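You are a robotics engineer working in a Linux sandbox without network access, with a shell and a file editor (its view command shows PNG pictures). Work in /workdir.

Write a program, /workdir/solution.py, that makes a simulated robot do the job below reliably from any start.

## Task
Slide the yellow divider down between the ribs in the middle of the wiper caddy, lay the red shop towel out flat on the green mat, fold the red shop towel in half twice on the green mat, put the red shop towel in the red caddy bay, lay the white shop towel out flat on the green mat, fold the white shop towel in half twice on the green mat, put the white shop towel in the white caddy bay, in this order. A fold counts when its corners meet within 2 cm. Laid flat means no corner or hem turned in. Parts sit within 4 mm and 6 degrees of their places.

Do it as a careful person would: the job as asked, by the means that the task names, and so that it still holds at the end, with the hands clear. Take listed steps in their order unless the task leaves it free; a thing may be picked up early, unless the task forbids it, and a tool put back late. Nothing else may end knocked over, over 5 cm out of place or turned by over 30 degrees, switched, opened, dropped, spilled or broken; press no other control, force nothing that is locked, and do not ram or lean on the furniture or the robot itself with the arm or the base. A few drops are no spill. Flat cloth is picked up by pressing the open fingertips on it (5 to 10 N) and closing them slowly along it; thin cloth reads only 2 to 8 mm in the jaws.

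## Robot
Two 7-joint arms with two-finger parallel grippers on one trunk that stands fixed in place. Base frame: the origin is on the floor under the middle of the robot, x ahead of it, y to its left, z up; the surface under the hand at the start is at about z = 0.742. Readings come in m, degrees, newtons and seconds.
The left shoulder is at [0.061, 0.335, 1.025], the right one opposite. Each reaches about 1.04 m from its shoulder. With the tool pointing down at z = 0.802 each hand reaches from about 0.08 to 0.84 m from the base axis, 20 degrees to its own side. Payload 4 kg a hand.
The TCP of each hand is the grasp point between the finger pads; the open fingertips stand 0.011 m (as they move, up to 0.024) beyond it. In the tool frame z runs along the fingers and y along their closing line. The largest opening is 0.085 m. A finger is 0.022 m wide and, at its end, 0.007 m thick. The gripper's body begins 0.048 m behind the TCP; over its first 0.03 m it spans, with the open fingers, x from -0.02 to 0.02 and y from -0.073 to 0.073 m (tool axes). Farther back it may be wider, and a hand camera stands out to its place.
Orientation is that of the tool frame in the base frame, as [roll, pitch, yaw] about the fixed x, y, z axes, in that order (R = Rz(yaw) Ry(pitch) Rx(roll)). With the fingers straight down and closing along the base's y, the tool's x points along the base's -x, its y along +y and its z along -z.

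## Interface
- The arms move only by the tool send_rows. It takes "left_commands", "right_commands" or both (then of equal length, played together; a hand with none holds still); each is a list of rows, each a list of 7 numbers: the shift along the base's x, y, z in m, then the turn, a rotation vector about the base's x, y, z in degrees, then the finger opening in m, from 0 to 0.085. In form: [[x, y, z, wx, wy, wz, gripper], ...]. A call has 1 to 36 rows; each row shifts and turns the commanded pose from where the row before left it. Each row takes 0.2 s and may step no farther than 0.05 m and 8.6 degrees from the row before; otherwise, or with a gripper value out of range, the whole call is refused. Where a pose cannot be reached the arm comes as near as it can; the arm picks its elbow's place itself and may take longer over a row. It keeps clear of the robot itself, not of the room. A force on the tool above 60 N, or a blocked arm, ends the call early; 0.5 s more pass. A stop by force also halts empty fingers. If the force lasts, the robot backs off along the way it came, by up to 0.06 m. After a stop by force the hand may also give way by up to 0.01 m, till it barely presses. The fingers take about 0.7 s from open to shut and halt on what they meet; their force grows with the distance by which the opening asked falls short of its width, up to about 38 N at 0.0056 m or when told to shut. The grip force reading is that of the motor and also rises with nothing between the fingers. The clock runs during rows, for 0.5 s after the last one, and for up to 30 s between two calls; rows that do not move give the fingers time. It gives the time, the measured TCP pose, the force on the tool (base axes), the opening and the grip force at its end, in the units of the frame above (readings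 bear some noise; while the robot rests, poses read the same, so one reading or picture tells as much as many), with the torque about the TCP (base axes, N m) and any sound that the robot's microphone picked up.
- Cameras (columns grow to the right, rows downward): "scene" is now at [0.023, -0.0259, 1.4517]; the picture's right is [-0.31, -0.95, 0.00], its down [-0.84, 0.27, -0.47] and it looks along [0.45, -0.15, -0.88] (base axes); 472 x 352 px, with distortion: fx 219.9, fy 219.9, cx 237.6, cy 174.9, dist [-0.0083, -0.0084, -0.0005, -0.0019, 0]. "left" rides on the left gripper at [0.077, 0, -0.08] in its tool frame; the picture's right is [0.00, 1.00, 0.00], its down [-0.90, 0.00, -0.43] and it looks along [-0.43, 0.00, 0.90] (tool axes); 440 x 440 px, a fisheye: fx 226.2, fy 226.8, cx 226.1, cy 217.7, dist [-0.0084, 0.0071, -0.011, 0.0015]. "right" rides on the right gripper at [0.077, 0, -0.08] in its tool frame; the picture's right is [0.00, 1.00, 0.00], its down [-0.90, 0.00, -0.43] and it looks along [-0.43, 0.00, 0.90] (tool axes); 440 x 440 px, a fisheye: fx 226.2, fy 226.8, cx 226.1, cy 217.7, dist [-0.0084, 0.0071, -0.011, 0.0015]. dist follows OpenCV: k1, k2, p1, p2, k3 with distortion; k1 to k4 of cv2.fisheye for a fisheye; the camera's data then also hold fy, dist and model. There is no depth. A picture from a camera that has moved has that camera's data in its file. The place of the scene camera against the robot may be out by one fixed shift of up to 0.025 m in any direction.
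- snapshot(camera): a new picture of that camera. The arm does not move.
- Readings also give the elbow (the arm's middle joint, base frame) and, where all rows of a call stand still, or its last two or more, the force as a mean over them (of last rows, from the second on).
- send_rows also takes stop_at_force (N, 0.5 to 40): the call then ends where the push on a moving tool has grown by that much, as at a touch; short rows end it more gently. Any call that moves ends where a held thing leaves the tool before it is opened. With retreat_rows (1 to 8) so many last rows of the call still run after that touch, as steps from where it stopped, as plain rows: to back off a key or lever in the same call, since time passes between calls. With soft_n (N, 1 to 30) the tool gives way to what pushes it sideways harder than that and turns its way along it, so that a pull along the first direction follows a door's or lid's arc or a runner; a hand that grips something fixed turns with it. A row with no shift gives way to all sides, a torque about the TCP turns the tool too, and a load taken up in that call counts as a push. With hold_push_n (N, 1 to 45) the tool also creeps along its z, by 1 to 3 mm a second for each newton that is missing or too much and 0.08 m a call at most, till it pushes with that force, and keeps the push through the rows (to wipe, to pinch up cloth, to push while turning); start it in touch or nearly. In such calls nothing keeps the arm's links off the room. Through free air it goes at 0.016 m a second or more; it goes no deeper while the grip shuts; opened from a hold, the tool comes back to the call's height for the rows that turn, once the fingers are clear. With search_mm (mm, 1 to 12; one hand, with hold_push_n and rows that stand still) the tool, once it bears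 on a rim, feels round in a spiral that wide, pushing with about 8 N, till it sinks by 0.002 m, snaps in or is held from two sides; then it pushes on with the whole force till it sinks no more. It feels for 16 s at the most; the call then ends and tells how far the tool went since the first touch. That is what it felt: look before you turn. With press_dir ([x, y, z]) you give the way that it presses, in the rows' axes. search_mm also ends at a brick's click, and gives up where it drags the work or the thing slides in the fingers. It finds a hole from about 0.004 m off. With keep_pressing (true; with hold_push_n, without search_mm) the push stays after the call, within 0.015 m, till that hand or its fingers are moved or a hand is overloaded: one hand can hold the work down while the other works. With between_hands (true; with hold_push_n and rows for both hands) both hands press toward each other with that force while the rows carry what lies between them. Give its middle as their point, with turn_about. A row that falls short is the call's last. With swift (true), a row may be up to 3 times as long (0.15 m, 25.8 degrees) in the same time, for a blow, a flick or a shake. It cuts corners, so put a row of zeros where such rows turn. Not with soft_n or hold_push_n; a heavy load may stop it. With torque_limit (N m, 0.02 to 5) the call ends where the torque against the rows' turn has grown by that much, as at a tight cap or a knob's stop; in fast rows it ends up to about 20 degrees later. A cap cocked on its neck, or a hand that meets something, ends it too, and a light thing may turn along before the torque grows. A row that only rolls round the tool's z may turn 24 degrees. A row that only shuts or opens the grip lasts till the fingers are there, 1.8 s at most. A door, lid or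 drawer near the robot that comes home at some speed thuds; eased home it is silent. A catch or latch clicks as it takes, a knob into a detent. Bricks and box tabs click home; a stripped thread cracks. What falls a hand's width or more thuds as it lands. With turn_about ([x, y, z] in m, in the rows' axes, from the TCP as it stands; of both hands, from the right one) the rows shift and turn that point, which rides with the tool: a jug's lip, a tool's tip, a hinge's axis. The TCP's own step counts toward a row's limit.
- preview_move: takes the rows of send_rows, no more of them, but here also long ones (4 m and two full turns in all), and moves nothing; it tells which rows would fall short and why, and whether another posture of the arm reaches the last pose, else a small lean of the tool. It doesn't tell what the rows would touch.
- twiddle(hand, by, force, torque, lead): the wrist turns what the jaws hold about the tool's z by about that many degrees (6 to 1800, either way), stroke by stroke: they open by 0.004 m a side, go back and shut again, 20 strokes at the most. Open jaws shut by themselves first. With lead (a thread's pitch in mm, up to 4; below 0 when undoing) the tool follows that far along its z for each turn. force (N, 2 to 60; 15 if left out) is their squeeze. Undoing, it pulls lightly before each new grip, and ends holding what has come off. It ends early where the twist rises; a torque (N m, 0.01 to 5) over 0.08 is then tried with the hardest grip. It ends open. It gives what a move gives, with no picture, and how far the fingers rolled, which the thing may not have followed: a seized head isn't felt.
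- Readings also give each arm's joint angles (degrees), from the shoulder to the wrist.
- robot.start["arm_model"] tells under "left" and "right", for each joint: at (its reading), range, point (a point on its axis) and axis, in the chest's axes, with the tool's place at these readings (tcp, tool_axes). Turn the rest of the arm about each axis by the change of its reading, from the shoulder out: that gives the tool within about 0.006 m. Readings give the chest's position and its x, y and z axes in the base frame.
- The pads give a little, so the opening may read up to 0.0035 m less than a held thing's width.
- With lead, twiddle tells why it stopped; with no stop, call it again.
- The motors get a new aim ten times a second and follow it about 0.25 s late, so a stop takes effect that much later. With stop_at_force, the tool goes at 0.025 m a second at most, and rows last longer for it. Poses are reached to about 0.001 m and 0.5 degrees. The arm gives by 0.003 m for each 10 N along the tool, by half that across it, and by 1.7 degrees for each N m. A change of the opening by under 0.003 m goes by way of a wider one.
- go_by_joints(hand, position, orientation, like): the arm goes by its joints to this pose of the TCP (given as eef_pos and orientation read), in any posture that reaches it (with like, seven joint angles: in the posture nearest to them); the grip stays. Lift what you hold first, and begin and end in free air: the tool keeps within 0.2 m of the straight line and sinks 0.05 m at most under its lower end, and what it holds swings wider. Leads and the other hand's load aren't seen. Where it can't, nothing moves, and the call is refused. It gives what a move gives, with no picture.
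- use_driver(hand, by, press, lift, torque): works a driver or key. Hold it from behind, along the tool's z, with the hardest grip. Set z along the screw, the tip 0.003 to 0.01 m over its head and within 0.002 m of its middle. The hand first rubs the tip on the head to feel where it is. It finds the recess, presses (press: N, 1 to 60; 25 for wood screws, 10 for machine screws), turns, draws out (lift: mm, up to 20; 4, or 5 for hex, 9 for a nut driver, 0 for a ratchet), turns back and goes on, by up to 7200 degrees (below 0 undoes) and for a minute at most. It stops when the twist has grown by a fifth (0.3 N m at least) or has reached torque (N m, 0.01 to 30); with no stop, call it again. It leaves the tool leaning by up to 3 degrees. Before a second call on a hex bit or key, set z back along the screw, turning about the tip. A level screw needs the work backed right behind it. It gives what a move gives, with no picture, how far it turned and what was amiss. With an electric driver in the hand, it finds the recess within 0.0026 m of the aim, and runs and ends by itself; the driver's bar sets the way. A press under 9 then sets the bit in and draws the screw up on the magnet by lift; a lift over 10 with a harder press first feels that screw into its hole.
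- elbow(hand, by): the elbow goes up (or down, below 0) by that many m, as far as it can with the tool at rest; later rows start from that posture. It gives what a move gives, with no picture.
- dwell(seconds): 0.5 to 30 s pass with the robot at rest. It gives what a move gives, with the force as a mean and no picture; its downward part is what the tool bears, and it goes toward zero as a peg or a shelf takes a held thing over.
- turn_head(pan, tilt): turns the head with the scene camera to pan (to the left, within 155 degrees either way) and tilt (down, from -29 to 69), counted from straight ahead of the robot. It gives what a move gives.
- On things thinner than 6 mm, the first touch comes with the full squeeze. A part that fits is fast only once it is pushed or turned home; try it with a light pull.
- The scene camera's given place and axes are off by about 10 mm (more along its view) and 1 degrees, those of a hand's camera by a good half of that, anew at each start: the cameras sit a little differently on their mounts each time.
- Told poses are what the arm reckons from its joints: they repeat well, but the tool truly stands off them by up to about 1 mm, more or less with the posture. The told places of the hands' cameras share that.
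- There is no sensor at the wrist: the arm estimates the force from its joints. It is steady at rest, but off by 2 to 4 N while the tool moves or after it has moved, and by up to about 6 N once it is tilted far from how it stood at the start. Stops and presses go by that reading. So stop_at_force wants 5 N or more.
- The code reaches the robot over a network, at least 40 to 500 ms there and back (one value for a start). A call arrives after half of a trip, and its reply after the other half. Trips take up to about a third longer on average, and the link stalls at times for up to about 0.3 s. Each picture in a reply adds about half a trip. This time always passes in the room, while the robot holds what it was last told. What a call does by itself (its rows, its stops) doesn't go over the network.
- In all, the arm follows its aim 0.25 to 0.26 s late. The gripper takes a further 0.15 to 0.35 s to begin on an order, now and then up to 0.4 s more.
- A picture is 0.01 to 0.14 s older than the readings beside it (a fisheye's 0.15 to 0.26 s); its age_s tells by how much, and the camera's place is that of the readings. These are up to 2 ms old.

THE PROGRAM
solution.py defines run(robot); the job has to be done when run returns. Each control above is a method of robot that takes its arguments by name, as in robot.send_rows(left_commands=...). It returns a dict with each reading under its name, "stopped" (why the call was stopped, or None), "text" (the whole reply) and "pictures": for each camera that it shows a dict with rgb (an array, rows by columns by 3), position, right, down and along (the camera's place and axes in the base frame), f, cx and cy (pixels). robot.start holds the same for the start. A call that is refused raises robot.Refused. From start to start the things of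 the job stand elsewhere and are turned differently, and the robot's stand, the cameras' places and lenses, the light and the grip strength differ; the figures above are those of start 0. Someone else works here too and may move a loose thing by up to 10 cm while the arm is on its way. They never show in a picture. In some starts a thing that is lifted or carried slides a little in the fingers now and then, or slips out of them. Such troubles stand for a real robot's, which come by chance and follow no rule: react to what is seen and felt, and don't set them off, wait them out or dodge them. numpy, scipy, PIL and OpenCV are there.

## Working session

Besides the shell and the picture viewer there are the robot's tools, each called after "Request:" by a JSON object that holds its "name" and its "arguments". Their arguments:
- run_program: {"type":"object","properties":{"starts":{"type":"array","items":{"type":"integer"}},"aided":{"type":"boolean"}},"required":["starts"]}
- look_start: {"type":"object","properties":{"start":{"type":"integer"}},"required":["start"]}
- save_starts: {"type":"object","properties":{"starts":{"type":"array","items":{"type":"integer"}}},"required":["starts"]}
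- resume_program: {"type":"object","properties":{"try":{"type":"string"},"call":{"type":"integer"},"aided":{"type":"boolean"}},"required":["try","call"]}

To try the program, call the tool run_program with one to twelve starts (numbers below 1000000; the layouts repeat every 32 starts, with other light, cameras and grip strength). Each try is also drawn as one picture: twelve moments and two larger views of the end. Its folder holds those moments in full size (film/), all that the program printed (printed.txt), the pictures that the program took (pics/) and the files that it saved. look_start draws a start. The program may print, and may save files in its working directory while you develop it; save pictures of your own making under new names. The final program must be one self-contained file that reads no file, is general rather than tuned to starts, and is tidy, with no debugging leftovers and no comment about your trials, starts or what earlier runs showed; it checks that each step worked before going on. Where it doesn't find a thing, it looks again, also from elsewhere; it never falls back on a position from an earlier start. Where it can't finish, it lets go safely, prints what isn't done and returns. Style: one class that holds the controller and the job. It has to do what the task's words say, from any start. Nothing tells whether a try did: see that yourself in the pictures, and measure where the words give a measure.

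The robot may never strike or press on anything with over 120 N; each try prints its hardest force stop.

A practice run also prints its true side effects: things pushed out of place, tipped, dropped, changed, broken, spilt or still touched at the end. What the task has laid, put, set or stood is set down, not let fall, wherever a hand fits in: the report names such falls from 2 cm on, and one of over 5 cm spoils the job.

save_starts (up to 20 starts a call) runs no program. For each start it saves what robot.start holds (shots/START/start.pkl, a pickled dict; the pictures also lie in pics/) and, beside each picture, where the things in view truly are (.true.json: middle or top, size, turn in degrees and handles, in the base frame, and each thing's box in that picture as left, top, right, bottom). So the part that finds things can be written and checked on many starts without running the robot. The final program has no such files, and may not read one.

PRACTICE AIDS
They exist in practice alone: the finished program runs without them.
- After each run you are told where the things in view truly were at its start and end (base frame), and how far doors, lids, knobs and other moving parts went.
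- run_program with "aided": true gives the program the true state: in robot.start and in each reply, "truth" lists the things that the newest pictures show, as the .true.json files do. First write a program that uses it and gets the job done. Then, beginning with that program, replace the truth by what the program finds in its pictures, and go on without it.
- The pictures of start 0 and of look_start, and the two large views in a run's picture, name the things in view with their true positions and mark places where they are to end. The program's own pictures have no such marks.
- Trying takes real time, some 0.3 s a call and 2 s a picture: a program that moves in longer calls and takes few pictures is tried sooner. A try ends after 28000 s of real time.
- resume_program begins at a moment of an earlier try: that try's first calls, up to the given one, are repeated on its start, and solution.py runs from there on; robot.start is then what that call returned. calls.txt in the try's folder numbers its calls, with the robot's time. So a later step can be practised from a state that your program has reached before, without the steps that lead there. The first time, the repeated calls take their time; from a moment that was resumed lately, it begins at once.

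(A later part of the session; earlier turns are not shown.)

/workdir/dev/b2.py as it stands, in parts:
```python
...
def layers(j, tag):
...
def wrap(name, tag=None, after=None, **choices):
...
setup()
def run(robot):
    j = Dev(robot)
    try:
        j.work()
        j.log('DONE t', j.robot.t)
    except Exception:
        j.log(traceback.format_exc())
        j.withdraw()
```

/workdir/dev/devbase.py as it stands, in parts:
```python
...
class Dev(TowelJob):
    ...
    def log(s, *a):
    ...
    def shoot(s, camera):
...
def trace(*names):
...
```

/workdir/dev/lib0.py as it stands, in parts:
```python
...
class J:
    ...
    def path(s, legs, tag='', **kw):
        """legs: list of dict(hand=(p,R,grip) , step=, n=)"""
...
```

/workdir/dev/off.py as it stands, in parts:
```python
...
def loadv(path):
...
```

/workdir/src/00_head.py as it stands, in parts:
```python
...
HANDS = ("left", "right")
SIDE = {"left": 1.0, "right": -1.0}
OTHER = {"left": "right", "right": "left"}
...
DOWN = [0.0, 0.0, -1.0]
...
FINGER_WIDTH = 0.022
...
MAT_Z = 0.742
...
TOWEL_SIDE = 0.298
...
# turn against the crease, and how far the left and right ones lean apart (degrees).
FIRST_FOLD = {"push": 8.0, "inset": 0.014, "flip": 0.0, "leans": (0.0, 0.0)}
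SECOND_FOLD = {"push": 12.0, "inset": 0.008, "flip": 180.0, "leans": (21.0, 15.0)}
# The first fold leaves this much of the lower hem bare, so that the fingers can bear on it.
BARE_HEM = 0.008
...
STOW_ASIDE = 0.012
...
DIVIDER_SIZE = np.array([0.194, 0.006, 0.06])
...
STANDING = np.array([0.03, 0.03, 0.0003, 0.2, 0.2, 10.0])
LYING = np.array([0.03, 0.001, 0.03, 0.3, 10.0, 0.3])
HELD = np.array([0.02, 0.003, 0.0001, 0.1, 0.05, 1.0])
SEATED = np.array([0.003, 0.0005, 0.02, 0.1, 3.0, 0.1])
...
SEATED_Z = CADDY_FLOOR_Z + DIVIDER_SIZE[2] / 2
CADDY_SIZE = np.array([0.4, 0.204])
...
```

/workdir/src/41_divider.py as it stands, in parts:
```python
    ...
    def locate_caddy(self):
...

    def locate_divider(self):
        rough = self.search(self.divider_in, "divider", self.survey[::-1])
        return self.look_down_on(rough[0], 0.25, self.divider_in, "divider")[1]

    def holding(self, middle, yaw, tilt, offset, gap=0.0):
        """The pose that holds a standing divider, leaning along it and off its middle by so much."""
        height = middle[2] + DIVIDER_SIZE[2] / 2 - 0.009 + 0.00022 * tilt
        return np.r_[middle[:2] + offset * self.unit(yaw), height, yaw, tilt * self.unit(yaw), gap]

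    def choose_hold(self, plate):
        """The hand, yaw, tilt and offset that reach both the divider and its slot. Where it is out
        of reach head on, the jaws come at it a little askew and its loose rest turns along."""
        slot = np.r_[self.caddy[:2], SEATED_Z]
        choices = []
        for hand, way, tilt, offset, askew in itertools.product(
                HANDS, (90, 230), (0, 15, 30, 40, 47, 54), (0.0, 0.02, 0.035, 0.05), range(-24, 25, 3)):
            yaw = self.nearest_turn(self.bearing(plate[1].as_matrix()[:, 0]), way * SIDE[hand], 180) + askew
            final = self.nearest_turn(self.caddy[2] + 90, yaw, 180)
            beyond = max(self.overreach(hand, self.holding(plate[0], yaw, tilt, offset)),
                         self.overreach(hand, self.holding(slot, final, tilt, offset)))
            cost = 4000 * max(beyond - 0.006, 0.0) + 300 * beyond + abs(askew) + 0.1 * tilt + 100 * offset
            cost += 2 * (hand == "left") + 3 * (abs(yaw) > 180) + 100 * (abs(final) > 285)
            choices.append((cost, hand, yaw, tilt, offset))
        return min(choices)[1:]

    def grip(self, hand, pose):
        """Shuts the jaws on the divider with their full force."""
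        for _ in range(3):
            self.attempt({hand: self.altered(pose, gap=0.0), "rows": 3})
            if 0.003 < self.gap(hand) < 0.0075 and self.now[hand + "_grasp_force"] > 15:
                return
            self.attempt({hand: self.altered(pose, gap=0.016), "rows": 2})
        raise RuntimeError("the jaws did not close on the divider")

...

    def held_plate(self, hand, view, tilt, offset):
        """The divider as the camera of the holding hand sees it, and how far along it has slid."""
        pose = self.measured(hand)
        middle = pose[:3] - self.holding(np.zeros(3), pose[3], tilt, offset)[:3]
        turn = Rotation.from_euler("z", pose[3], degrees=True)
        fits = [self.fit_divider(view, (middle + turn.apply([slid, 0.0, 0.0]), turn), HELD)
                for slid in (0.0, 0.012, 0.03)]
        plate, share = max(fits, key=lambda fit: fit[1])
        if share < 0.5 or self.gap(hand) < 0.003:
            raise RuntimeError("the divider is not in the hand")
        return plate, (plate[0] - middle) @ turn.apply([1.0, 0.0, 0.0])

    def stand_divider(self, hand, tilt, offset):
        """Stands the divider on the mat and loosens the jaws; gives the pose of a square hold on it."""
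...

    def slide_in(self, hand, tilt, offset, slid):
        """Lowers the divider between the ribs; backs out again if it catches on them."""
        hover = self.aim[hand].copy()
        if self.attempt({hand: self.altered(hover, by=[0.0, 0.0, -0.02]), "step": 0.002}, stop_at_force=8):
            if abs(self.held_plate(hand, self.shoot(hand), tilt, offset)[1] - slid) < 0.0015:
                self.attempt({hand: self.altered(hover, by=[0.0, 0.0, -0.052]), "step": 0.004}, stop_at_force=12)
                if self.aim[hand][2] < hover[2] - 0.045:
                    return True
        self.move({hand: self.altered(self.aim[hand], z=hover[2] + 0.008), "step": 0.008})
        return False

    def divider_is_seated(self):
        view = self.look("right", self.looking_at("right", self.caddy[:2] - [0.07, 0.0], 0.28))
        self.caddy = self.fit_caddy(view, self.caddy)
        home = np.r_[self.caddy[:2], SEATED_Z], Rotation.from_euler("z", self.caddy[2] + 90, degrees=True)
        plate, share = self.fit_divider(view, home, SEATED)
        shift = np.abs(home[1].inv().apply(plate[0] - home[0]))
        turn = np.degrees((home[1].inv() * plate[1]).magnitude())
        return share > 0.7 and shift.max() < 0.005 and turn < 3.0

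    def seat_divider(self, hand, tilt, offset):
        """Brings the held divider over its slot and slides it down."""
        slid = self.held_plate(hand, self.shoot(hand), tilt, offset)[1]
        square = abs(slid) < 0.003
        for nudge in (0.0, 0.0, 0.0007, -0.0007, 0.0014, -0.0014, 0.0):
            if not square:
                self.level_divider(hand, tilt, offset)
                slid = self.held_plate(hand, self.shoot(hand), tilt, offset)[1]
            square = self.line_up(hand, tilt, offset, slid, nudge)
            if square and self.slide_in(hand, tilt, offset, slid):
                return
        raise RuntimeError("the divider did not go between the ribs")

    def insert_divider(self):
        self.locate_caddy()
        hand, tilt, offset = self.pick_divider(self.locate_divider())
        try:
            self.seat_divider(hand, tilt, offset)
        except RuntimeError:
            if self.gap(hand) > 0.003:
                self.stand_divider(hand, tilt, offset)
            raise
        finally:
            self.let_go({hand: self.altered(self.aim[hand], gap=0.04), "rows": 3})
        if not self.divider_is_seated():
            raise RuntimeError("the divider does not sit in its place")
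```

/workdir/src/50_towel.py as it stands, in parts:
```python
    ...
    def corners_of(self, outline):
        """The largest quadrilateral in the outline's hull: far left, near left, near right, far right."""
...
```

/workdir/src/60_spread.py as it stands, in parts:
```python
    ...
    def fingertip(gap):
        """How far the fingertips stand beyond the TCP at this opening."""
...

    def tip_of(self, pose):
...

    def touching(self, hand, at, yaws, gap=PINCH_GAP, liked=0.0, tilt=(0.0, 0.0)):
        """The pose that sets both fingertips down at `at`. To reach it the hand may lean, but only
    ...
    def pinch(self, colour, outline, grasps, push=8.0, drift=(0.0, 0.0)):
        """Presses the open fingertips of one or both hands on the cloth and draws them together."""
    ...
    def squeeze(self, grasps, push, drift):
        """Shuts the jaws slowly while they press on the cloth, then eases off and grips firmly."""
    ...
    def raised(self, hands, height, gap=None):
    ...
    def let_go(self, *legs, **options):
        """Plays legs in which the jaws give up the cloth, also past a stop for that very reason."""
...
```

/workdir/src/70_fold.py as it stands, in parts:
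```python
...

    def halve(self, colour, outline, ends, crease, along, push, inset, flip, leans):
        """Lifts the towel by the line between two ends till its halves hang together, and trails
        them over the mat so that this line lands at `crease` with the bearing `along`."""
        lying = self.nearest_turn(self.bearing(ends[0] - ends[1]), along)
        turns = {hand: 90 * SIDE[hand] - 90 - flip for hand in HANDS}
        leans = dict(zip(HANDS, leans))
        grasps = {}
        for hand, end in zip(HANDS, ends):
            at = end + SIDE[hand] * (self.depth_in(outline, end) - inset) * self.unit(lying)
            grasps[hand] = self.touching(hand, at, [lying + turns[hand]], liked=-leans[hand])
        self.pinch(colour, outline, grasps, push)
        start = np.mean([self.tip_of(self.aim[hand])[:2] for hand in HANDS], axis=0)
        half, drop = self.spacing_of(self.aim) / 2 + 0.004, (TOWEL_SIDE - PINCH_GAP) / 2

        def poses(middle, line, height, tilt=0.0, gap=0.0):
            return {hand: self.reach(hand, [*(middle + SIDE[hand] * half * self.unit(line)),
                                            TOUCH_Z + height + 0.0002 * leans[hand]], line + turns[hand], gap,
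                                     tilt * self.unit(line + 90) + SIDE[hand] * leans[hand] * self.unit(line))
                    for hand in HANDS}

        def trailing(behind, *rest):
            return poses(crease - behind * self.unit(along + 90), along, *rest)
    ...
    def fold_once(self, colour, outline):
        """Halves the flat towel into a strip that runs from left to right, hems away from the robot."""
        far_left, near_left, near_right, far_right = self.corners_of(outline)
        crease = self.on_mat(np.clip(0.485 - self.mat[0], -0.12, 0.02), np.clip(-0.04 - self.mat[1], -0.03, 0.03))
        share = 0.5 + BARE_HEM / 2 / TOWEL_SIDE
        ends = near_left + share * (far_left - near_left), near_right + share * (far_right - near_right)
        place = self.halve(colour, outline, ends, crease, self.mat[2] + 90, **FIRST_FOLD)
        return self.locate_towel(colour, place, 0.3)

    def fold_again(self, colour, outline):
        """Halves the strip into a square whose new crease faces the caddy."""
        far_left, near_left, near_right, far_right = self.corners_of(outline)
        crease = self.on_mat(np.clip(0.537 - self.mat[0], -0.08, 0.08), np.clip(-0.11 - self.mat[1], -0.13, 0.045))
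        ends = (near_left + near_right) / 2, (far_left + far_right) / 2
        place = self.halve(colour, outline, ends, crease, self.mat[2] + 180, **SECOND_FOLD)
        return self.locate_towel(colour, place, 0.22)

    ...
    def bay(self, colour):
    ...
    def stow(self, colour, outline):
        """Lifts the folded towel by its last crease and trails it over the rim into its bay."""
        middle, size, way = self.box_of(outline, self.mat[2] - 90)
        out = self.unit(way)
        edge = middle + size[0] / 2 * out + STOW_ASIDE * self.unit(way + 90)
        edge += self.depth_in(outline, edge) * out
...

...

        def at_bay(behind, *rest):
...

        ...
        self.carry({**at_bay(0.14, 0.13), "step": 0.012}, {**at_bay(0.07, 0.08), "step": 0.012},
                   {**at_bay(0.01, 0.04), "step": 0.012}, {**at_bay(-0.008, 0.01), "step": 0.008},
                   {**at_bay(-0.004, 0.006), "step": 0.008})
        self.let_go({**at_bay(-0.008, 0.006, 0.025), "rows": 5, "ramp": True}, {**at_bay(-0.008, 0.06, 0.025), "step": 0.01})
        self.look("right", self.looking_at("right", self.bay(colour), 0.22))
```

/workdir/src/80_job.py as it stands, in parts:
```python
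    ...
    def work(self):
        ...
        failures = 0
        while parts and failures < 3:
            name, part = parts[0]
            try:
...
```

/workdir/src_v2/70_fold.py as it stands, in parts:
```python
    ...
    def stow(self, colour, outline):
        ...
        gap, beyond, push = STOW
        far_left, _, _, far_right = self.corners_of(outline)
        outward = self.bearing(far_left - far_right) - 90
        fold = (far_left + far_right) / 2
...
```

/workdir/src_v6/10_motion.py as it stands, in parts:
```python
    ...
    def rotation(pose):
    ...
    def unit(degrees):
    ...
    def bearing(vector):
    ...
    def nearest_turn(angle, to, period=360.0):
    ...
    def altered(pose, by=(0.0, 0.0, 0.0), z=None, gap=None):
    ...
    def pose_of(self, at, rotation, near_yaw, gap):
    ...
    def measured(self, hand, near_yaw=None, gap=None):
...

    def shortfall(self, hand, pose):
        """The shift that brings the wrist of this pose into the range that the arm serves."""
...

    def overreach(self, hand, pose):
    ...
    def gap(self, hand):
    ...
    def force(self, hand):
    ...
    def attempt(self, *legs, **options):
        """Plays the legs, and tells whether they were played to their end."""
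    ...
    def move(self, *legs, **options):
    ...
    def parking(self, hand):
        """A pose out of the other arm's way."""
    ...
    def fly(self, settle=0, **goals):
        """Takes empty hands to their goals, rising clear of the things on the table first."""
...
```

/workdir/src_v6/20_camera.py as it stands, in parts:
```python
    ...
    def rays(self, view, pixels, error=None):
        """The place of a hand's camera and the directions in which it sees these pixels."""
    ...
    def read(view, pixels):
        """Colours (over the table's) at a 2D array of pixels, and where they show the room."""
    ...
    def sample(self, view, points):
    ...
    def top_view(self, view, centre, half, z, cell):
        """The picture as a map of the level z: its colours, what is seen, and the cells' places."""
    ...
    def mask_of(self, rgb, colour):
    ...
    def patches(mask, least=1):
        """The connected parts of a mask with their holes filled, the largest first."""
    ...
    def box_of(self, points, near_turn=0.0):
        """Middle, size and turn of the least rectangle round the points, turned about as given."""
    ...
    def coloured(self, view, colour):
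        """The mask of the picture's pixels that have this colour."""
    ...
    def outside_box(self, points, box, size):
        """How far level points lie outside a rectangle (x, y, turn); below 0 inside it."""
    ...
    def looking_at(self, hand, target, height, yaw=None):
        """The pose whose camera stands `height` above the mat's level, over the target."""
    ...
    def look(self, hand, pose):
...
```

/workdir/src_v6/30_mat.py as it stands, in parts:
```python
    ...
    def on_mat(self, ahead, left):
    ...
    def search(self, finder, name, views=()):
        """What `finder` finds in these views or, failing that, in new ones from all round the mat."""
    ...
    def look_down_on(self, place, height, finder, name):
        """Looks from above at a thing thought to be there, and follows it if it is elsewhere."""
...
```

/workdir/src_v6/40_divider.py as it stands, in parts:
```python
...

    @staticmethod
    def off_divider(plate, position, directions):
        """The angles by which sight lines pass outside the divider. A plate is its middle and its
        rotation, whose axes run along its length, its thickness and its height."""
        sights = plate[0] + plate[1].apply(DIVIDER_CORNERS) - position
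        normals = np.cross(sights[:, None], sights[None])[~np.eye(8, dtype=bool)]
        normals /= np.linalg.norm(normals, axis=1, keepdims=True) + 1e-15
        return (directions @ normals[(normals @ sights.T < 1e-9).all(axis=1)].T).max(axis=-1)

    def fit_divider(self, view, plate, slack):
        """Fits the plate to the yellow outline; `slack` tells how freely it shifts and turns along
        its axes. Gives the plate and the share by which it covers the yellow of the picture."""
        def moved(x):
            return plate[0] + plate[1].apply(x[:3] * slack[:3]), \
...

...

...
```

View /workdir/pics/m.png

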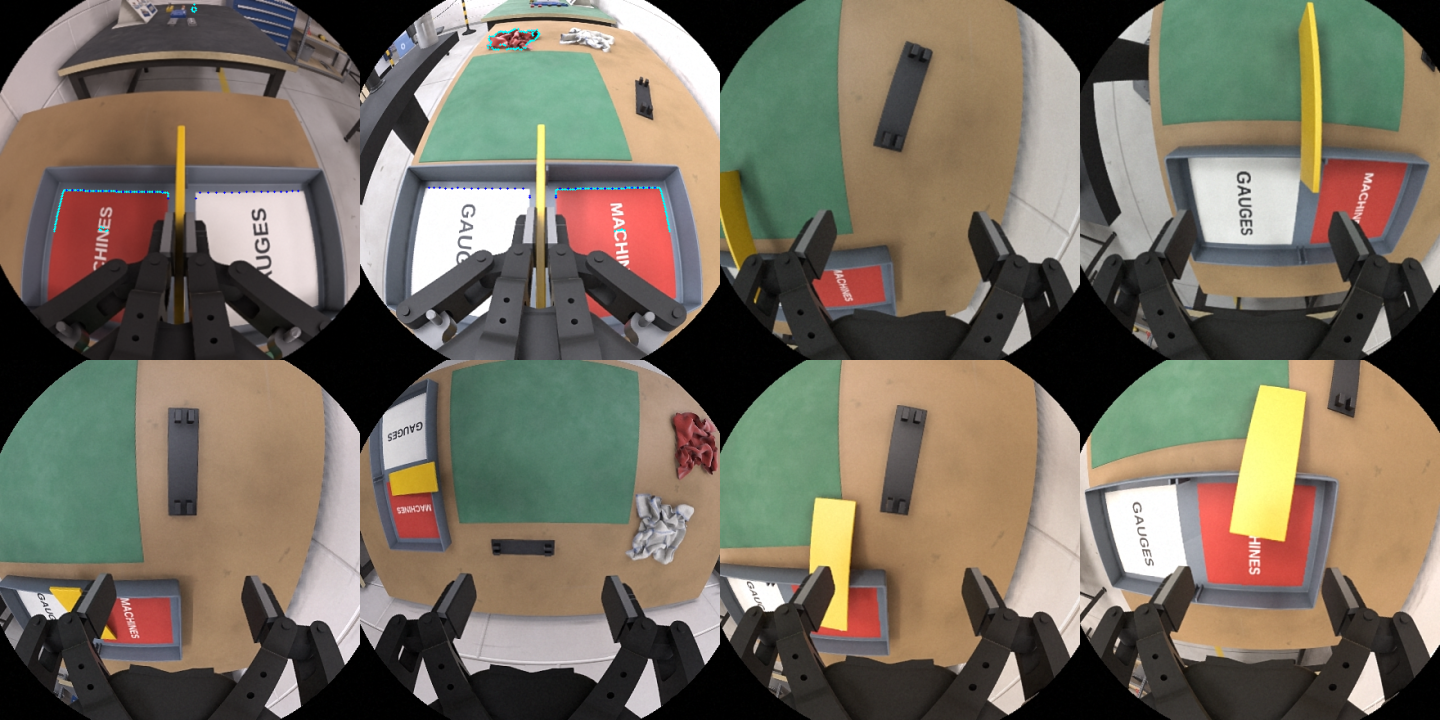

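```bash
cd /workdir && cp -r src src_v7 && python3 - <<'EOF'
import re
def sub(path, old, new):
    s=open(path).read(); assert s.count(old)==1, (path, old, s.count(old)); open(path,'w').write(s.replace(old,new))
def cut(path, start, end, new):
    s=open(path).read(); a=s.index(start); b=s.index(end,a) if end else len(s); open(path,'w').write(s[:a]+new+s[b:])

sub('src/00_head.py','LYING = np.array([0.03, 0.001, 0.03, 0.3, 10.0, 0.3])\n','LOOSE = np.array([0.03, 0.03, 0.03, 30.0, 15.0, 15.0])\n')
sub('src/10_motion.py','''    def shortfall(self''','''    @staticmethod
    def tipping(axis):
        """The least rotation that takes the vertical onto the line of this axis."""
        hinge = np.cross([0.0, 0.0, np.sign(axis[2])], axis)
        return Rotation.from_rotvec(hinge / np.sinc(np.arccos(min(abs(axis[2]), 1.0)) / np.pi))

    def turned(self, pose, turn, about):
        return self.pose_of(about + turn.apply(pose[:3] - about), turn * self.rotation(pose), pose[3], pose[6])

    def backed_off(self, pose, distance):
        return self.altered(pose, by=self.rotation(pose).apply([0.0, 0.0, -distance]))

    def shortfall(self''')

cut('src/40_divider.py','    def fit_divider(',None,'''    def fit_divider(self, views, plate, slack):
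        """Fits the plate to the yellow outlines; `slack` tells how freely it shifts and turns along
        its axes. Gives the plate and the least share by which it covers the yellow of a picture."""
        def moved(x):
            return plate[0] + plate[1].apply(x[:3] * slack[:3]), \\
                plate[1] * Rotation.from_rotvec(x[3:6] * slack[3:], degrees=True)

        def misfit(x):
            return np.concatenate([*(views[0]["f"] * self.off_divider(moved(x), *edge) - x[6] for edge in edges), x])

        pixels = np.dstack(np.indices(views[0]["free"].shape)[::-1])
        grids, yellows, edges = [self.rays(view, pixels[::2, ::2]) for view in views], [], []
        for view, grid in zip(views, grids):
            near = np.kron(self.off_divider(plate, *grid) < 0.2, np.ones((2, 2), bool))
            yellows.append(self.coloured(view, "yellow") & near[:len(pixels), :pixels.shape[1]])
            border, beyond = self.border(view, yellows[-1])
            edges.append(self.rays(view, border[beyond.max(axis=1) > 75]))
            if len(edges[-1][1]) < 40:
                return plate, 0.0
        fitted, shares = moved(least_squares(misfit, np.zeros(7), loss="soft_l1", f_scale=0.4, max_nfev=60).x), []
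        for view, grid, yellow in zip(views, grids, yellows):
            shown = (view["free"] & (yellow | ((view["image"] * (130.0 / view["table"])).max(axis=-1) > 75)))[::2, ::2]
            model = (view["f"] * self.off_divider(fitted, *grid) < 1.0) & shown
            shares.append((model & yellow[::2, ::2]).sum() / (model | yellow[::2, ::2]).sum())
        return fitted, min(shares)

    def divider_in(self, view):
        """The divider's plate as far as one picture tells it, or None."""
        cell = 0.003
        rgb, seen, places = self.top_view(view, self.mat, 0.66, SEATED_Z, cell)
        for patch in self.patches(self.mask_of(rgb, "yellow") & seen, 20)[:2]:
            middle, size, turn = self.box_of(places[patch])
            turn += 90.0 * (size[1] > size[0])
            for roll, end in itertools.product((0.0, 90.0), (0.0, -0.5, 0.5)):
                at = np.r_[middle + end * (DIVIDER_SIZE[0] - size.max()) * self.unit(turn), SEATED_Z]
                guess = at, Rotation.from_euler("xz", [roll, turn], degrees=True)
                plate, share = self.fit_divider([view], guess, LOOSE * [1.0, 1.0, 0.3, 1.0, 1.0, 1.0])
                if share > 0.7 and abs(plate[0][2] - SEATED_Z) < 0.05:
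                    return plate
        return None

    def divider_between(self, views, rough):
        """The divider's plate, however it stands or lies, from two pictures."""
        guesses = [(rough[0], rough[1] * Rotation.from_euler("x", roll, degrees=True)) for roll in (0, 45, 90, 135)]
        plate, _ = max((self.fit_divider(views, guess, LOOSE) for guess in guesses), key=lambda fit: fit[1])
        plate, share = self.fit_divider(views, plate, LOOSE)
        if share < 0.6:
            raise RuntimeError("the divider was not seen well")
        tip = self.tipping(plate[1].as_matrix()[:, 2])
        return (plate[0], tip.inv() * plate[1]) if tip.magnitude() < np.radians(5) else plate
''')

cut('src/41_divider.py','    def locate_divider(','    def holding(','''    def locate_divider(self):
        rough = self.search(self.divider_in, "divider")
        first, rough = self.look_down_on(rough[0], 0.25, self.divider_in, "divider")
        aside = self.unit(self.nearest_turn(self.bearing(rough[1].as_matrix()[:, 0]) + 90, 180.0, 180))
        second = self.look(first["camera"], self.looking_at(first["camera"], rough[0][:2] + 0.11 * aside, 0.25))
        return self.divider_between([first, second], rough)

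''')
cut('src/41_divider.py','    def choose_hold(','    def grip(','''    def choose_hold(self, plate):
        """The hand, yaw, tilt and offset that reach both the divider and its slot. Where it is out
        of reach head on, the jaws come at it a little askew and its loose rest turns along."""
        slot = np.r_[self.caddy[:2], SEATED_Z]
        tip = self.tipping(plate[1].as_matrix()[:, 2])
        heading = self.bearing((tip.inv() * plate[1]).as_matrix()[:, 0])
        choices = []
        for hand, way, tilt, offset, askew in itertools.product(
                HANDS, (90, 230), (0, 15, 30, 40, 47, 54), (0.0, 0.02, 0.035, 0.05), range(-24, 25, 3)):
            yaw = self.nearest_turn(heading, way * SIDE[hand], 180) + askew
            final = self.nearest_turn(self.caddy[2] + 90, yaw, 180)
            cost = abs(askew) + 0.1 * tilt + 100 * offset + 2 * (hand == "left") + 3 * (abs(yaw) > 180) + 100 * (abs(final) > 285)
            if not choices or cost < min(choices)[0]:
                beyond = max(self.overreach(hand, self.turned(self.holding(plate[0], yaw, tilt, offset), tip, plate[0])),
                             self.overreach(hand, self.holding(slot, final, tilt, offset)))
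                choices.append((cost + 4000 * max(beyond - 0.006, 0.0) + 300 * beyond, hand, yaw, tilt, offset))
        return min(choices)[1:]

''')
cut('src/41_divider.py','    def grip(','    def held_plate(','''    def grip(self, hand, pose, width=DIVIDER_SIZE[1]):
        """Shuts the jaws on the divider with their full force."""
        for _ in range(3):
            self.attempt({hand: self.altered(pose, gap=0.0), "rows": 3})
            if -0.0035 < self.gap(hand) - width < 0.0015 and self.now[hand + "_grasp_force"] > 15:
                return
            self.let_go({hand: self.altered(pose, gap=width + 0.01), "rows": 2})
        raise RuntimeError("the jaws did not close on the divider")

    def come_over(self, hand, pose, plate):
        """Brings the hand close over its pose on the divider; gives the plate as seen from there."""
        over = self.altered(pose, by=np.r_[-0.012 * self.unit(self.bearing(pose[:2])), 0.045])
        self.fly(settle=2, **{hand: over, OTHER[hand]: self.parking(OTHER[hand])})
        seen, share = self.fit_divider([self.shoot(hand)], plate, STANDING)
        if share < 0.7 or np.linalg.norm(seen[0] - plate[0]) > 0.008:
            raise RuntimeError("the divider was not where it had been seen")
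        return seen

    def pick_divider(self, plate):
        """Takes the upright divider and lifts it; gives the hand and the tilt and offset of its hold."""
        hand, yaw, tilt, offset = self.choose_hold(plate)
        tip = self.tipping(plate[1].as_matrix()[:, 2])
        pose = self.turned(self.holding(plate[0], yaw, tilt, offset, gap=0.045), tip, plate[0])
        pose[:3] += self.come_over(hand, pose, plate)[0] - plate[0]
        self.move({hand: self.altered(pose, by=tip.apply([0.0, 0.0, 0.03])), "step": 0.015})
        self.move({hand: pose, "step": 0.005}, stop_at_force=15)
        self.move({hand: self.altered(pose, gap=0.014), "rows": 2, "ramp": True})
        self.grip(hand, pose)
        lifted = self.altered(self.aim[hand], by=[0.0, 0.0, 0.056])
        self.move({hand: lifted, "step": 0.012}, {hand: self.turned(lifted, tip.inv(), lifted[:3])})
        return hand, tilt, offset

    def spanning(self, middle, yaw, tilt, offset, gap=0.0):
        """The pose that holds a lying divider across its width."""
        height = middle[2] - 0.002 + FINGER_WIDTH / 2 * abs(np.sin(np.radians(tilt)))
        pose = np.r_[middle[:2] + offset * self.unit(yaw), height, yaw, tilt * self.unit(yaw), gap]
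        return self.backed_off(pose, self.fingertip(DIVIDER_SIZE[2]))

    def pick_up_fallen(self, plate):
        """Takes the lying divider across its width, with the fingers clear of the caddy's walls;
        gives the hand and the tilt and offset of its hold."""
        tip = self.tipping(plate[1].as_matrix()[:, 1])
        heading = self.bearing((tip.inv() * plate[1]).as_matrix()[:, 0])
        choices = []
        for hand, way, tilt, offset in itertools.product(HANDS, (0, 180), (0, -12, 12, -24, 24), np.linspace(-0.075, 0.075, 11)):
            yaw = self.nearest_turn(heading + way, 130 * SIDE[hand])
            pose = self.turned(self.spanning(plate[0], yaw, tilt, offset, 0.074), tip, plate[0])
            fingers = self.tip_of(pose)[:2] + np.outer([-0.045, 0.045], self.unit(yaw + 90))
            room = np.abs(self.outside_box(fingers, self.caddy, CADDY_SIZE)).min()
            cost = 10 * self.overreach(hand, pose) + 4 * max(0.03 - room, 0.0) + abs(abs(offset) - 0.055)
            choices.append((cost + 0.002 * abs(tilt) + 0.0002 * abs(yaw - 110 * SIDE[hand]) - 0.3 * pose[2], hand, tilt, offset, pose))
        _, hand, tilt, offset, pose = min(choices, key=lambda choice: choice[0])
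        self.come_over(hand, pose, plate)
        self.move({hand: self.backed_off(pose, 0.02), "step": 0.015})
        if self.attempt({hand: self.backed_off(pose, -0.012), "step": 0.004}, stop_at_force=8):
            pose = self.backed_off(pose, -0.004)
        elif np.linalg.norm(self.aim[hand][:3] - pose[:3]) < 0.012:
            pose = self.backed_off(self.aim[hand], 0.005)
        self.attempt({hand: pose, "step": 0.005})
        self.grip(hand, pose, DIVIDER_SIZE[2])
        self.move({hand: self.altered(self.aim[hand], z=self.aim[hand][2] + 0.06), "step": 0.012})
        return hand, tilt, offset

    def stand_up(self, plate):
        """Lifts the lying divider and hands it over by its edge; the other hand stands it on the mat."""
        giver, tilt, offset = self.pick_up_fallen(plate)
        taker, yaw = OTHER[giver], self.nearest_turn(0.0, self.aim[giver][3], 180)
        middle = np.r_[self.on_mat(0.52 - self.mat[0], np.clip(-self.mat[1], -0.1, 0.1)), MAT_Z + 0.09]
        leans = {hand: Rotation.from_euler("x", -45 * SIDE[hand], degrees=True) for hand in HANDS}
        offering = self.turned(self.spanning(middle, yaw, tilt, offset), leans[giver], middle)
        offset = min(0.125 - abs(offset), 0.08) * (-1 if offset * self.unit(yaw)[0] > 0 else 1)
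        taking = self.turned(self.holding(middle, 0.0, 0.0, offset, 0.035), leans[taker], middle)
        self.move({giver: self.altered(offering, z=max(self.aim[giver][2], offering[2])), "step": 0.025}, {giver: offering})
        self.fly(**{taker: self.backed_off(taking, 0.09)})
        self.move({taker: self.backed_off(taking, 0.03), "step": 0.02})
        self.move({taker: taking, "step": 0.005}, stop_at_force=12)
        self.grip(taker, taking)
        self.let_go({giver: self.altered(offering, gap=0.08), "rows": 4})
        self.move({giver: self.backed_off(self.aim[giver], 0.1), "step": 0.02})
        self.fly(**{giver: self.parking(giver)})
        self.stand_divider(taker, 0.0, offset)
        self.let_go({**self.raised([taker], 0.0, 0.04), "rows": 3})

''')
sub('src/41_divider.py','self.fit_divider(view, (middle','self.fit_divider([view], (middle')
sub('src/41_divider.py','self.fit_divider(view, home','self.fit_divider([view], home')
cut('src/41_divider.py','    def slide_in(','    def divider_is_seated(','''    def slide_in(self, hand):
        """Lowers the divider between the ribs. Where an end catches, the wrist feels which one, and
        the divider is moved over toward the other; if that does not help it is backed out again."""
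        hover, shift = self.aim[hand].copy(), 0.0
        along, across = self.unit(hover[3]), self.unit(hover[3] + 90)
        free = np.array(self.now[hand + "_wrist_torque"][:2]), self.measured(hand)[2] - hover[2]
        for depth in (0.015, 0.018, 0.021):
            pose = self.altered(hover, by=[*(shift * along), -depth])
            self.move({hand: self.altered(self.aim[hand], z=hover[2] - 0.002), "step": 0.006},
                      {hand: self.altered(pose, z=hover[2] - 0.002)}, {hand: pose, "step": 0.003})
            twist = (self.now[hand + "_wrist_torque"][:2] - free[0]) @ across
            if abs(twist) < 0.3 and self.measured(hand)[2] - pose[2] - free[1] < 0.0016:
                self.attempt({hand: self.altered(pose, z=hover[2] - 0.052), "step": 0.004}, stop_at_force=12)
                if self.aim[hand][2] < hover[2] - 0.045:
                    return True
                break
            shift += 0.0012 * np.sign(twist)
        self.move({hand: self.altered(self.aim[hand], z=hover[2] + 0.008), "step": 0.008})
        return False

''')
sub('src/41_divider.py','self.slide_in(hand, tilt, offset, slid)','self.slide_in(hand)')
cut('src/41_divider.py','    def insert_divider(',None,'''    def insert_divider(self):
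        self.locate_caddy()
        for _ in range(4):
            plate = self.locate_divider()
            if abs(plate[1].as_matrix()[2, 2]) < 0.6:
                self.stand_up(plate)
                continue
            hand, tilt, offset = self.pick_divider(plate)
            try:
                if tilt < 50:
                    self.seat_divider(hand, tilt, offset)
                    break
                self.stand_divider(hand, tilt, offset)
            except RuntimeError:
                if self.gap(hand) > 0.003:
                    self.stand_divider(hand, tilt, offset)
                raise
            finally:
                self.let_go({**self.raised([hand], 0.0, 0.04), "rows": 3})
        if not self.divider_is_seated():
            raise RuntimeError("the divider does not sit in its place")
''')
sub('src/80_job.py','failures < 3','failures < 6')

# folding
sub('src/70_fold.py','''        self.pinch(colour, outline, grasps, push)
        start''','''        self.pinch(colour, outline, grasps, push)
        if layered:
            self.make_sure_of_layers(colour, outline, grasps, lying)
        start''')
sub('src/70_fold.py','push, inset, flip, leans):','push, inset, flip, leans, layered):')
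sub('src/00_head.py','"leans": (0.0, 0.0)}','"leans": (0.0, 0.0), "layered": False}')
sub('src/00_head.py','"leans": (21.0, 15.0)}','"leans": (21.0, 15.0), "layered": True}')
sub('src/70_fold.py','''    def halve(''','''    def drawn_in(self, hand, colour, corners, inward):
        """How far a pinch has drawn in each corner of its edge; a layer that it missed stays in place."""
        view, steps, shifts = self.shoot(hand), np.arange(-0.01, 0.04, 0.001), []
        for corner, other in (corners, corners[::-1]):
            points = corner + steps[:, None, None] * self.unit(self.bearing(other - corner))
            points = points + np.arange(0.012, 0.028, 0.002)[:, None] * inward
            rgb, _ = self.sample(view, np.dstack([points, np.full(points.shape[:2], MAT_Z + 0.003)]))
            shifts.append(steps[np.argmax(np.r_[self.mask_of(rgb, colour).mean(axis=1)[:-1] > 0.5, True])])
        return shifts

    def make_sure_of_layers(self, colour, outline, grasps, lying):
        """Where a pinch on the strip has missed the lower layer, strokes its pleat flat again and
        pinches anew, harder and nearer to the edge."""
        corners = self.corners_of(outline)
        for hand, edge in (("right", corners[[0, 3]]), ("left", corners[[1, 2]])):
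            outward, grasp = SIDE[hand] * self.unit(lying), grasps[hand]
            for last in (False, False, True):
                if sum(self.drawn_in(hand, colour, edge, -outward)) > 0.016:
                    break
                self.let_go({hand: self.altered(grasp, gap=0.0), "rows": 4}, {hand: grasp, "rows": 9, "ramp": True},
                            hold_push_n=8, press_dir=DOWN)
                if last:
                    raise RuntimeError(f"the lower layer of the {colour} towel was not caught")
                grasp = self.altered(grasp, by=0.002 * outward)
                self.move(self.raised([hand], 0.012), {hand: self.altered(grasp, by=[0.0, 0.0, 0.012])}, {hand: grasp, "step": 0.006})
                self.squeeze({hand: grasp}, 26.0, (0.0, 0.0))

    def halve(''')
sub('src/70_fold.py','''        ends = (near_left + near_right) / 2, (far_left + far_right) / 2
''','''        hem = (far_left + far_right) / 2
        ends = hem + TOWEL_SIDE / 2 * self.unit(self.bearing(far_left - far_right) + 90), hem
''')
sub('src/70_fold.py','far_left, near_left, near_right, far_right = self.corners_of(outline)\n        crease = self.on_mat(np.clip(0.537','far_left, _, _, far_right = self.corners_of(outline)\n        crease = self.on_mat(np.clip(0.537')
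sub('src/70_fold.py','-0.03, 0.03))','-0.02, 0.02))')
sub('src/70_fold.py','''{**at_bay(0.01, 0.04), "step": 0.012}, {**at_bay(-0.008, 0.01), "step": 0.008},
                   {**at_bay(-0.004, 0.006), "step": 0.008})
        self.let_go({**at_bay(-0.008, 0.006, 0.025), "rows": 5, "ramp": True}, {**at_bay(-0.008, 0.06, 0.025), "step": 0.01})''','''{**at_bay(0.0, 0.04), "step": 0.012}, {**at_bay(-0.02, 0.012), "step": 0.008},
                   {**at_bay(-0.014, 0.006), "step": 0.008})
        self.let_go({**at_bay(-0.016, 0.006, 0.022), "rows": 5, "ramp": True}, {**at_bay(-0.016, 0.06, 0.022), "step": 0.01})''')
EOF
cat > dev/dt.py <<'EOF'
import sys,re,time; sys.path.insert(0,'/workdir/dev')
from off import *
def show(p):
    m=p[1].as_matrix(); return f"{(1000*p[0]).round(1)} heading {np.degrees(np.arctan2(m[1,0],m[0,0])):.1f} pitch {np.degrees(np.arcsin(m[2,0])):.1f} hz {m[2,2]:.3f}"
for run,ns in (('2',(41,43,45)),('9',(36,38,40,42,44)),('18',(38,40,42)),('0',(5,7,21,22,23,24)),('3',(21,22,23,24,25))):
    vs=[]
    for n in ns:
        fs=glob.glob(f'/workdir/runs/070_start{run}/v{n:04d}_*')
        if not fs: continue
        j,v=loadv(fs[0]); t=time.time(); p=j.divider_in(v)
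        print(run,n,v['who'],'%.1fs'%(time.time()-t),show(p) if p else None,v['truth']['yellow divider']['centre'],v['truth']['yellow divider']['yaw'],v['truth']['yellow divider']['tilt'],v['position'].round(2))
        if p: vs.append((v,p))
    for a,b in zip(vs,vs[1:]):
        t=time.time()
        try: print('   two:',show(j.divider_between([a[0],b[0]],b[1])),'%.1fs'%(time.time()-t))
        except RuntimeError as e: print('   two:',e)
EOF
python3 dev/dt.py
```

```text
2 41 look 0.2s [ 576.1 -206.1  773.9] heading 89.6 pitch -15.3 hz 0.965 [0.595, -0.199, 0.796] -90.0 15 [ 0.78 -0.05  0.99]
2 43 look 0.1s [ 596.2 -199.5  795.6] heading 90.6 pitch -14.4 hz 0.969 [0.595, -0.199, 0.796] -90.0 15 [ 0.55 -0.2   0.99]
2 45 look 0.1s [ 595.  -201.5  792.8] heading 90.3 pitch -13.5 hz 0.972 [0.595, -0.199, 0.796] -90.0 15 [ 0.6  -0.2   0.99]
   two: [ 595.9 -199.2  796.5] heading 90.5 pitch -14.8 hz 0.967 1.1s
   two: [ 595.5 -198.2  798.1] heading 90.4 pitch -15.1 hz 0.966 1.6s
9 36 look 0.2s [ 592.8 -343.9  772.8] heading 91.2 pitch 15.2 hz -0.001 [0.594, -0.344, 0.772] -89.0 90 [ 0.57 -0.37  0.98]
9 38 look 0.5s None [0.594, -0.344, 0.772] -89.0 90 [ 0.75 -0.09  0.99]
9 40 look 0.1s [ 592.1 -344.2  773.7] heading 91.1 pitch 15.0 hz 0.015 [0.594, -0.344, 0.772] -89.0 90 [ 0.56 -0.05  1.12]
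9 42 look 0.1s [ 593.2 -344.3  773.2] heading 91.2 pitch 15.2 hz 0.001 [0.594, -0.344, 0.772] -89.0 90 [ 0.59 -0.33  0.99]
9 44 pick_divider 0.1s [ 593.4 -344.7  771.3] heading 91.1 pitch 14.7 hz -0.025 [0.594, -0.344, 0.772] -89.0 90 [ 0.58 -0.26  0.92]
   two: [ 592.7 -343.5  773.5] heading 91.2 pitch 15.0 hz -0.002 0.7s
   two: [ 593.1 -343.9  772.1] heading 91.2 pitch 14.7 hz -0.005 0.7s
   two: [ 593.3 -344.4  773. ] heading 91.2 pitch 15.0 hz -0.014 0.7s
18 38 look 0.1s [ 691.7 -410.1  774. ] heading 82.5 pitch -24.5 hz 0.170 [0.692, -0.409, 0.779] -100.0 93 [ 0.77 -0.26  0.99]
18 40 look 0.1s [ 691.4 -408.8  779.5] heading 80.7 pitch -19.7 hz 0.036 [0.692, -0.409, 0.779] -100.0 93 [ 0.68 -0.41  0.99]
18 42 pick_divider 0.1s [ 692.3 -408.9  780.6] heading 80.7 pitch -19.8 hz 0.047 [0.692, -0.409, 0.779] -100.0 93 [ 0.69 -0.33  0.93]
   two: [ 691.5 -408.8  779.8] heading 80.6 pitch -20.0 hz -0.066 0.7s
   two: [ 691.8 -408.6  780.6] heading 80.3 pitch -20.0 hz 0.057 0.8s
0 22 look 0.1s [ 708.7 -205.7  774.3] heading 96.0 pitch -4.0 hz 0.998 [0.709, -0.208, 0.774] -84.0 0 [ 0.71 -0.2   0.99]
0 24 pick_divider 0.1s [ 709.4 -206.9  774.4] heading 95.9 pitch -1.4 hz 1.000 [0.709, -0.208, 0.774] -84.0 0 [ 0.69 -0.13  0.92]
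   two: [ 709.3 -206.9  775.8] heading 96.1 pitch -0.0 hz 1.000 0.7s
3 22 look 0.1s [839.4 -82.1 775.6] heading 111.5 pitch -0.6 hz 1.000 [0.84, -0.081, 0.774] -69.0 0 [ 0.78 -0.09  0.99]
3 24 pick_divider 0.1s [842.  -88.4 773.6] heading 112.8 pitch 10.9 hz 0.982 [0.84, -0.081, 0.774] -69.0 0 [ 0.82 -0.06  0.96]
   two: [839.6 -82.6 775.9] heading 111.8 pitch 0.0 hz 1.000 0.8s
```

```bash
cd /workdir && cat > dev/ed.py <<'EOF'
def sub(path, old, new):
    path='/workdir/src/'+path if not path.startswith('/') else path
    s=open(path).read(); assert s.count(old)==1, (path, old, s.count(old)); open(path,'w').write(s.replace(old,new))
def cut(path, start, end, new):
    path='/workdir/src/'+path if not path.startswith('/') else path
    s=open(path).read(); a=s.index(start); b=s.index(end,a) if end else len(s); open(path,'w').write(s[:a]+new+s[b:])
EOF
python3 - <<'EOF'
import sys; sys.path.insert(0,'/workdir/dev')
from ed import *
sub('40_divider.py','''        return (plate[0], tip.inv() * plate[1]) if tip.magnitude() < np.radians(5) else plate
''','''        if tip.magnitude() < np.radians(5) and abs(plate[0][2] - SEATED_Z) < 0.006:
            return np.r_[plate[0][:2], SEATED_Z], tip.inv() * plate[1]
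        return plate
''')
sub('41_divider.py','hover[2] - 0.045:','hover[2] - 0.043:')
s=open('/workdir/dev/b2.py').read()
a=s.index('trace('); b=s.index('def run(')
s=s[:a]+'''trace('is_folded', 'divider_is_seated', 'slide_in', 'line_up', 'choose_hold', 'drawn_in', 'divider_between', 'pick_up_fallen')
def smooth(j):
    off = random.choice([0.0, 0.02]); j.log('   VAR stroke', off)
    way = j.nearest_turn(j.caddy[2], 0.0, 90)
    at = j.bay(j.colour) + off * j.unit(way) + 0.03 * j.unit(way + 90)
    def pose(gap, up): return {'right': j.altered(j.touching('right', at, [way - 90], gap), by=[0, 0, up])}
    j.fly(**pose(0.05, 0.06))
    j.move({**pose(0.05, 0.008), 'step': 0.012})
    j.attempt({**pose(0.05, 0.008), 'rows': 5}, {**pose(0.082, 0.008), 'rows': 6, 'ramp': True}, {'rows': 2}, hold_push_n=6, press_dir=DOWN)
    j.let_go({**j.raised(['right'], 0.05), 'step': 0.012})
    j.look('right', j.looking_at('right', j.bay(j.colour), 0.22)); layers(j, 'smoothed')
def stop_late(name):
    base = getattr(Dev, name)
    def f(s, *a, **k):
        if s.robot.t > LIMIT: raise TimeoutError
        return base(s, *a, **k)
    setattr(Dev, name, f)
def setup():
    for n in ('hang_and_lay', 'drag', 'shake_out', 'pull_apart', 'insert_divider', 'level_divider', 'stand_up', 'locate_caddy', 'withdraw'): wrap(n)
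    wrap('spread', 'flat'); wrap('fold_once', 'F1', BARE_HEM=[0.0, 0.005]); wrap('fold_again', 'F2', SECOND_FOLD=[dict(SECOND_FOLD, push=p) for p in (12.0, 20.0)])
    wrap('stow', 'stowed', smooth, STOW_ASIDE=[0.012, 0.03])
    stop_late('insert_divider')
LIMIT = 560
setup()
'''+s[b:]
open('/workdir/dev/b3.py','w').write(s)
EOF
cat dev/mock.py | head -60
```

```text
"""Smoke test: python3 dev/mock.py view.pkl  (plays solution.py against a robot that follows its rows and always shows that picture)"""
import sys, pickle, os, copy, numpy as np
from scipy.spatial.transform import Rotation as R
v = pickle.load(open(sys.argv[1], 'rb'))
class Mock:
    class Refused(Exception): pass
    def __init__(s):
        s.now = copy.deepcopy(v['now']); s.now.update(text='', stopped=None, truth=list(v['truth'].values())); s.start = s.reply()
    def reply(s, **k): return dict(copy.deepcopy(s.now), **k)
    def send_rows(s, **k):
        for h in ('left', 'right'):
            rows = k.get(h + '_commands', [])
            assert len(rows) <= 36
            for r in rows:
                assert np.linalg.norm(r[:3]) <= 0.05 and np.linalg.norm(r[3:6]) <= 8.6 and 0 <= r[6] <= 0.085, r
                s.now[h + '_eef_pos'] = list(np.add(s.now[h + '_eef_pos'], r[:3]))
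                s.now[h + '_orientation'] = list((R.from_rotvec(r[3:6], degrees=True) * R.from_euler('xyz', s.now[h + '_orientation'], degrees=True)).as_euler('xyz', degrees=True))
                s.now[h + '_finger_gap'] = max(r[6], 0.003); s.now[h + '_grasp_force'] = 30.0 if r[6] < 0.004 else 0.0
        s.now['t'] += 0.5 + 0.2 * max(len(k.get(h + '_commands', [])) for h in ('left', 'right'))
        return s.reply()
    def snapshot(s, camera): return s.reply(pictures={camera: {k: v[k] for k in ('rgb', 'position', 'right', 'down', 'along', 'f', 'fy', 'cx', 'cy', 'dist', 'model')}})
    def dwell(s, **k): return s.reply()
    def go_by_joints(s, hand, position, orientation, like):
        s.now[hand + '_eef_pos'], s.now[hand + '_orientation'] = position, orientation
        return s.reply()
ns = {}; src = open('/workdir/solution.py').read(); os.makedirs('/tmp/mock', exist_ok=True); os.chdir('/tmp/mock')
exec(compile(src, 'solution.py', 'exec'), ns)
m = Mock(); ns['run'](m); print('mock time', round(m.now['t'] - v['now']['t']))
if os.path.exists('log.txt'): os.system("grep -A12 Traceback log.txt | cut -c1-160; grep -c PHASE log.txt; rm -f *")
```

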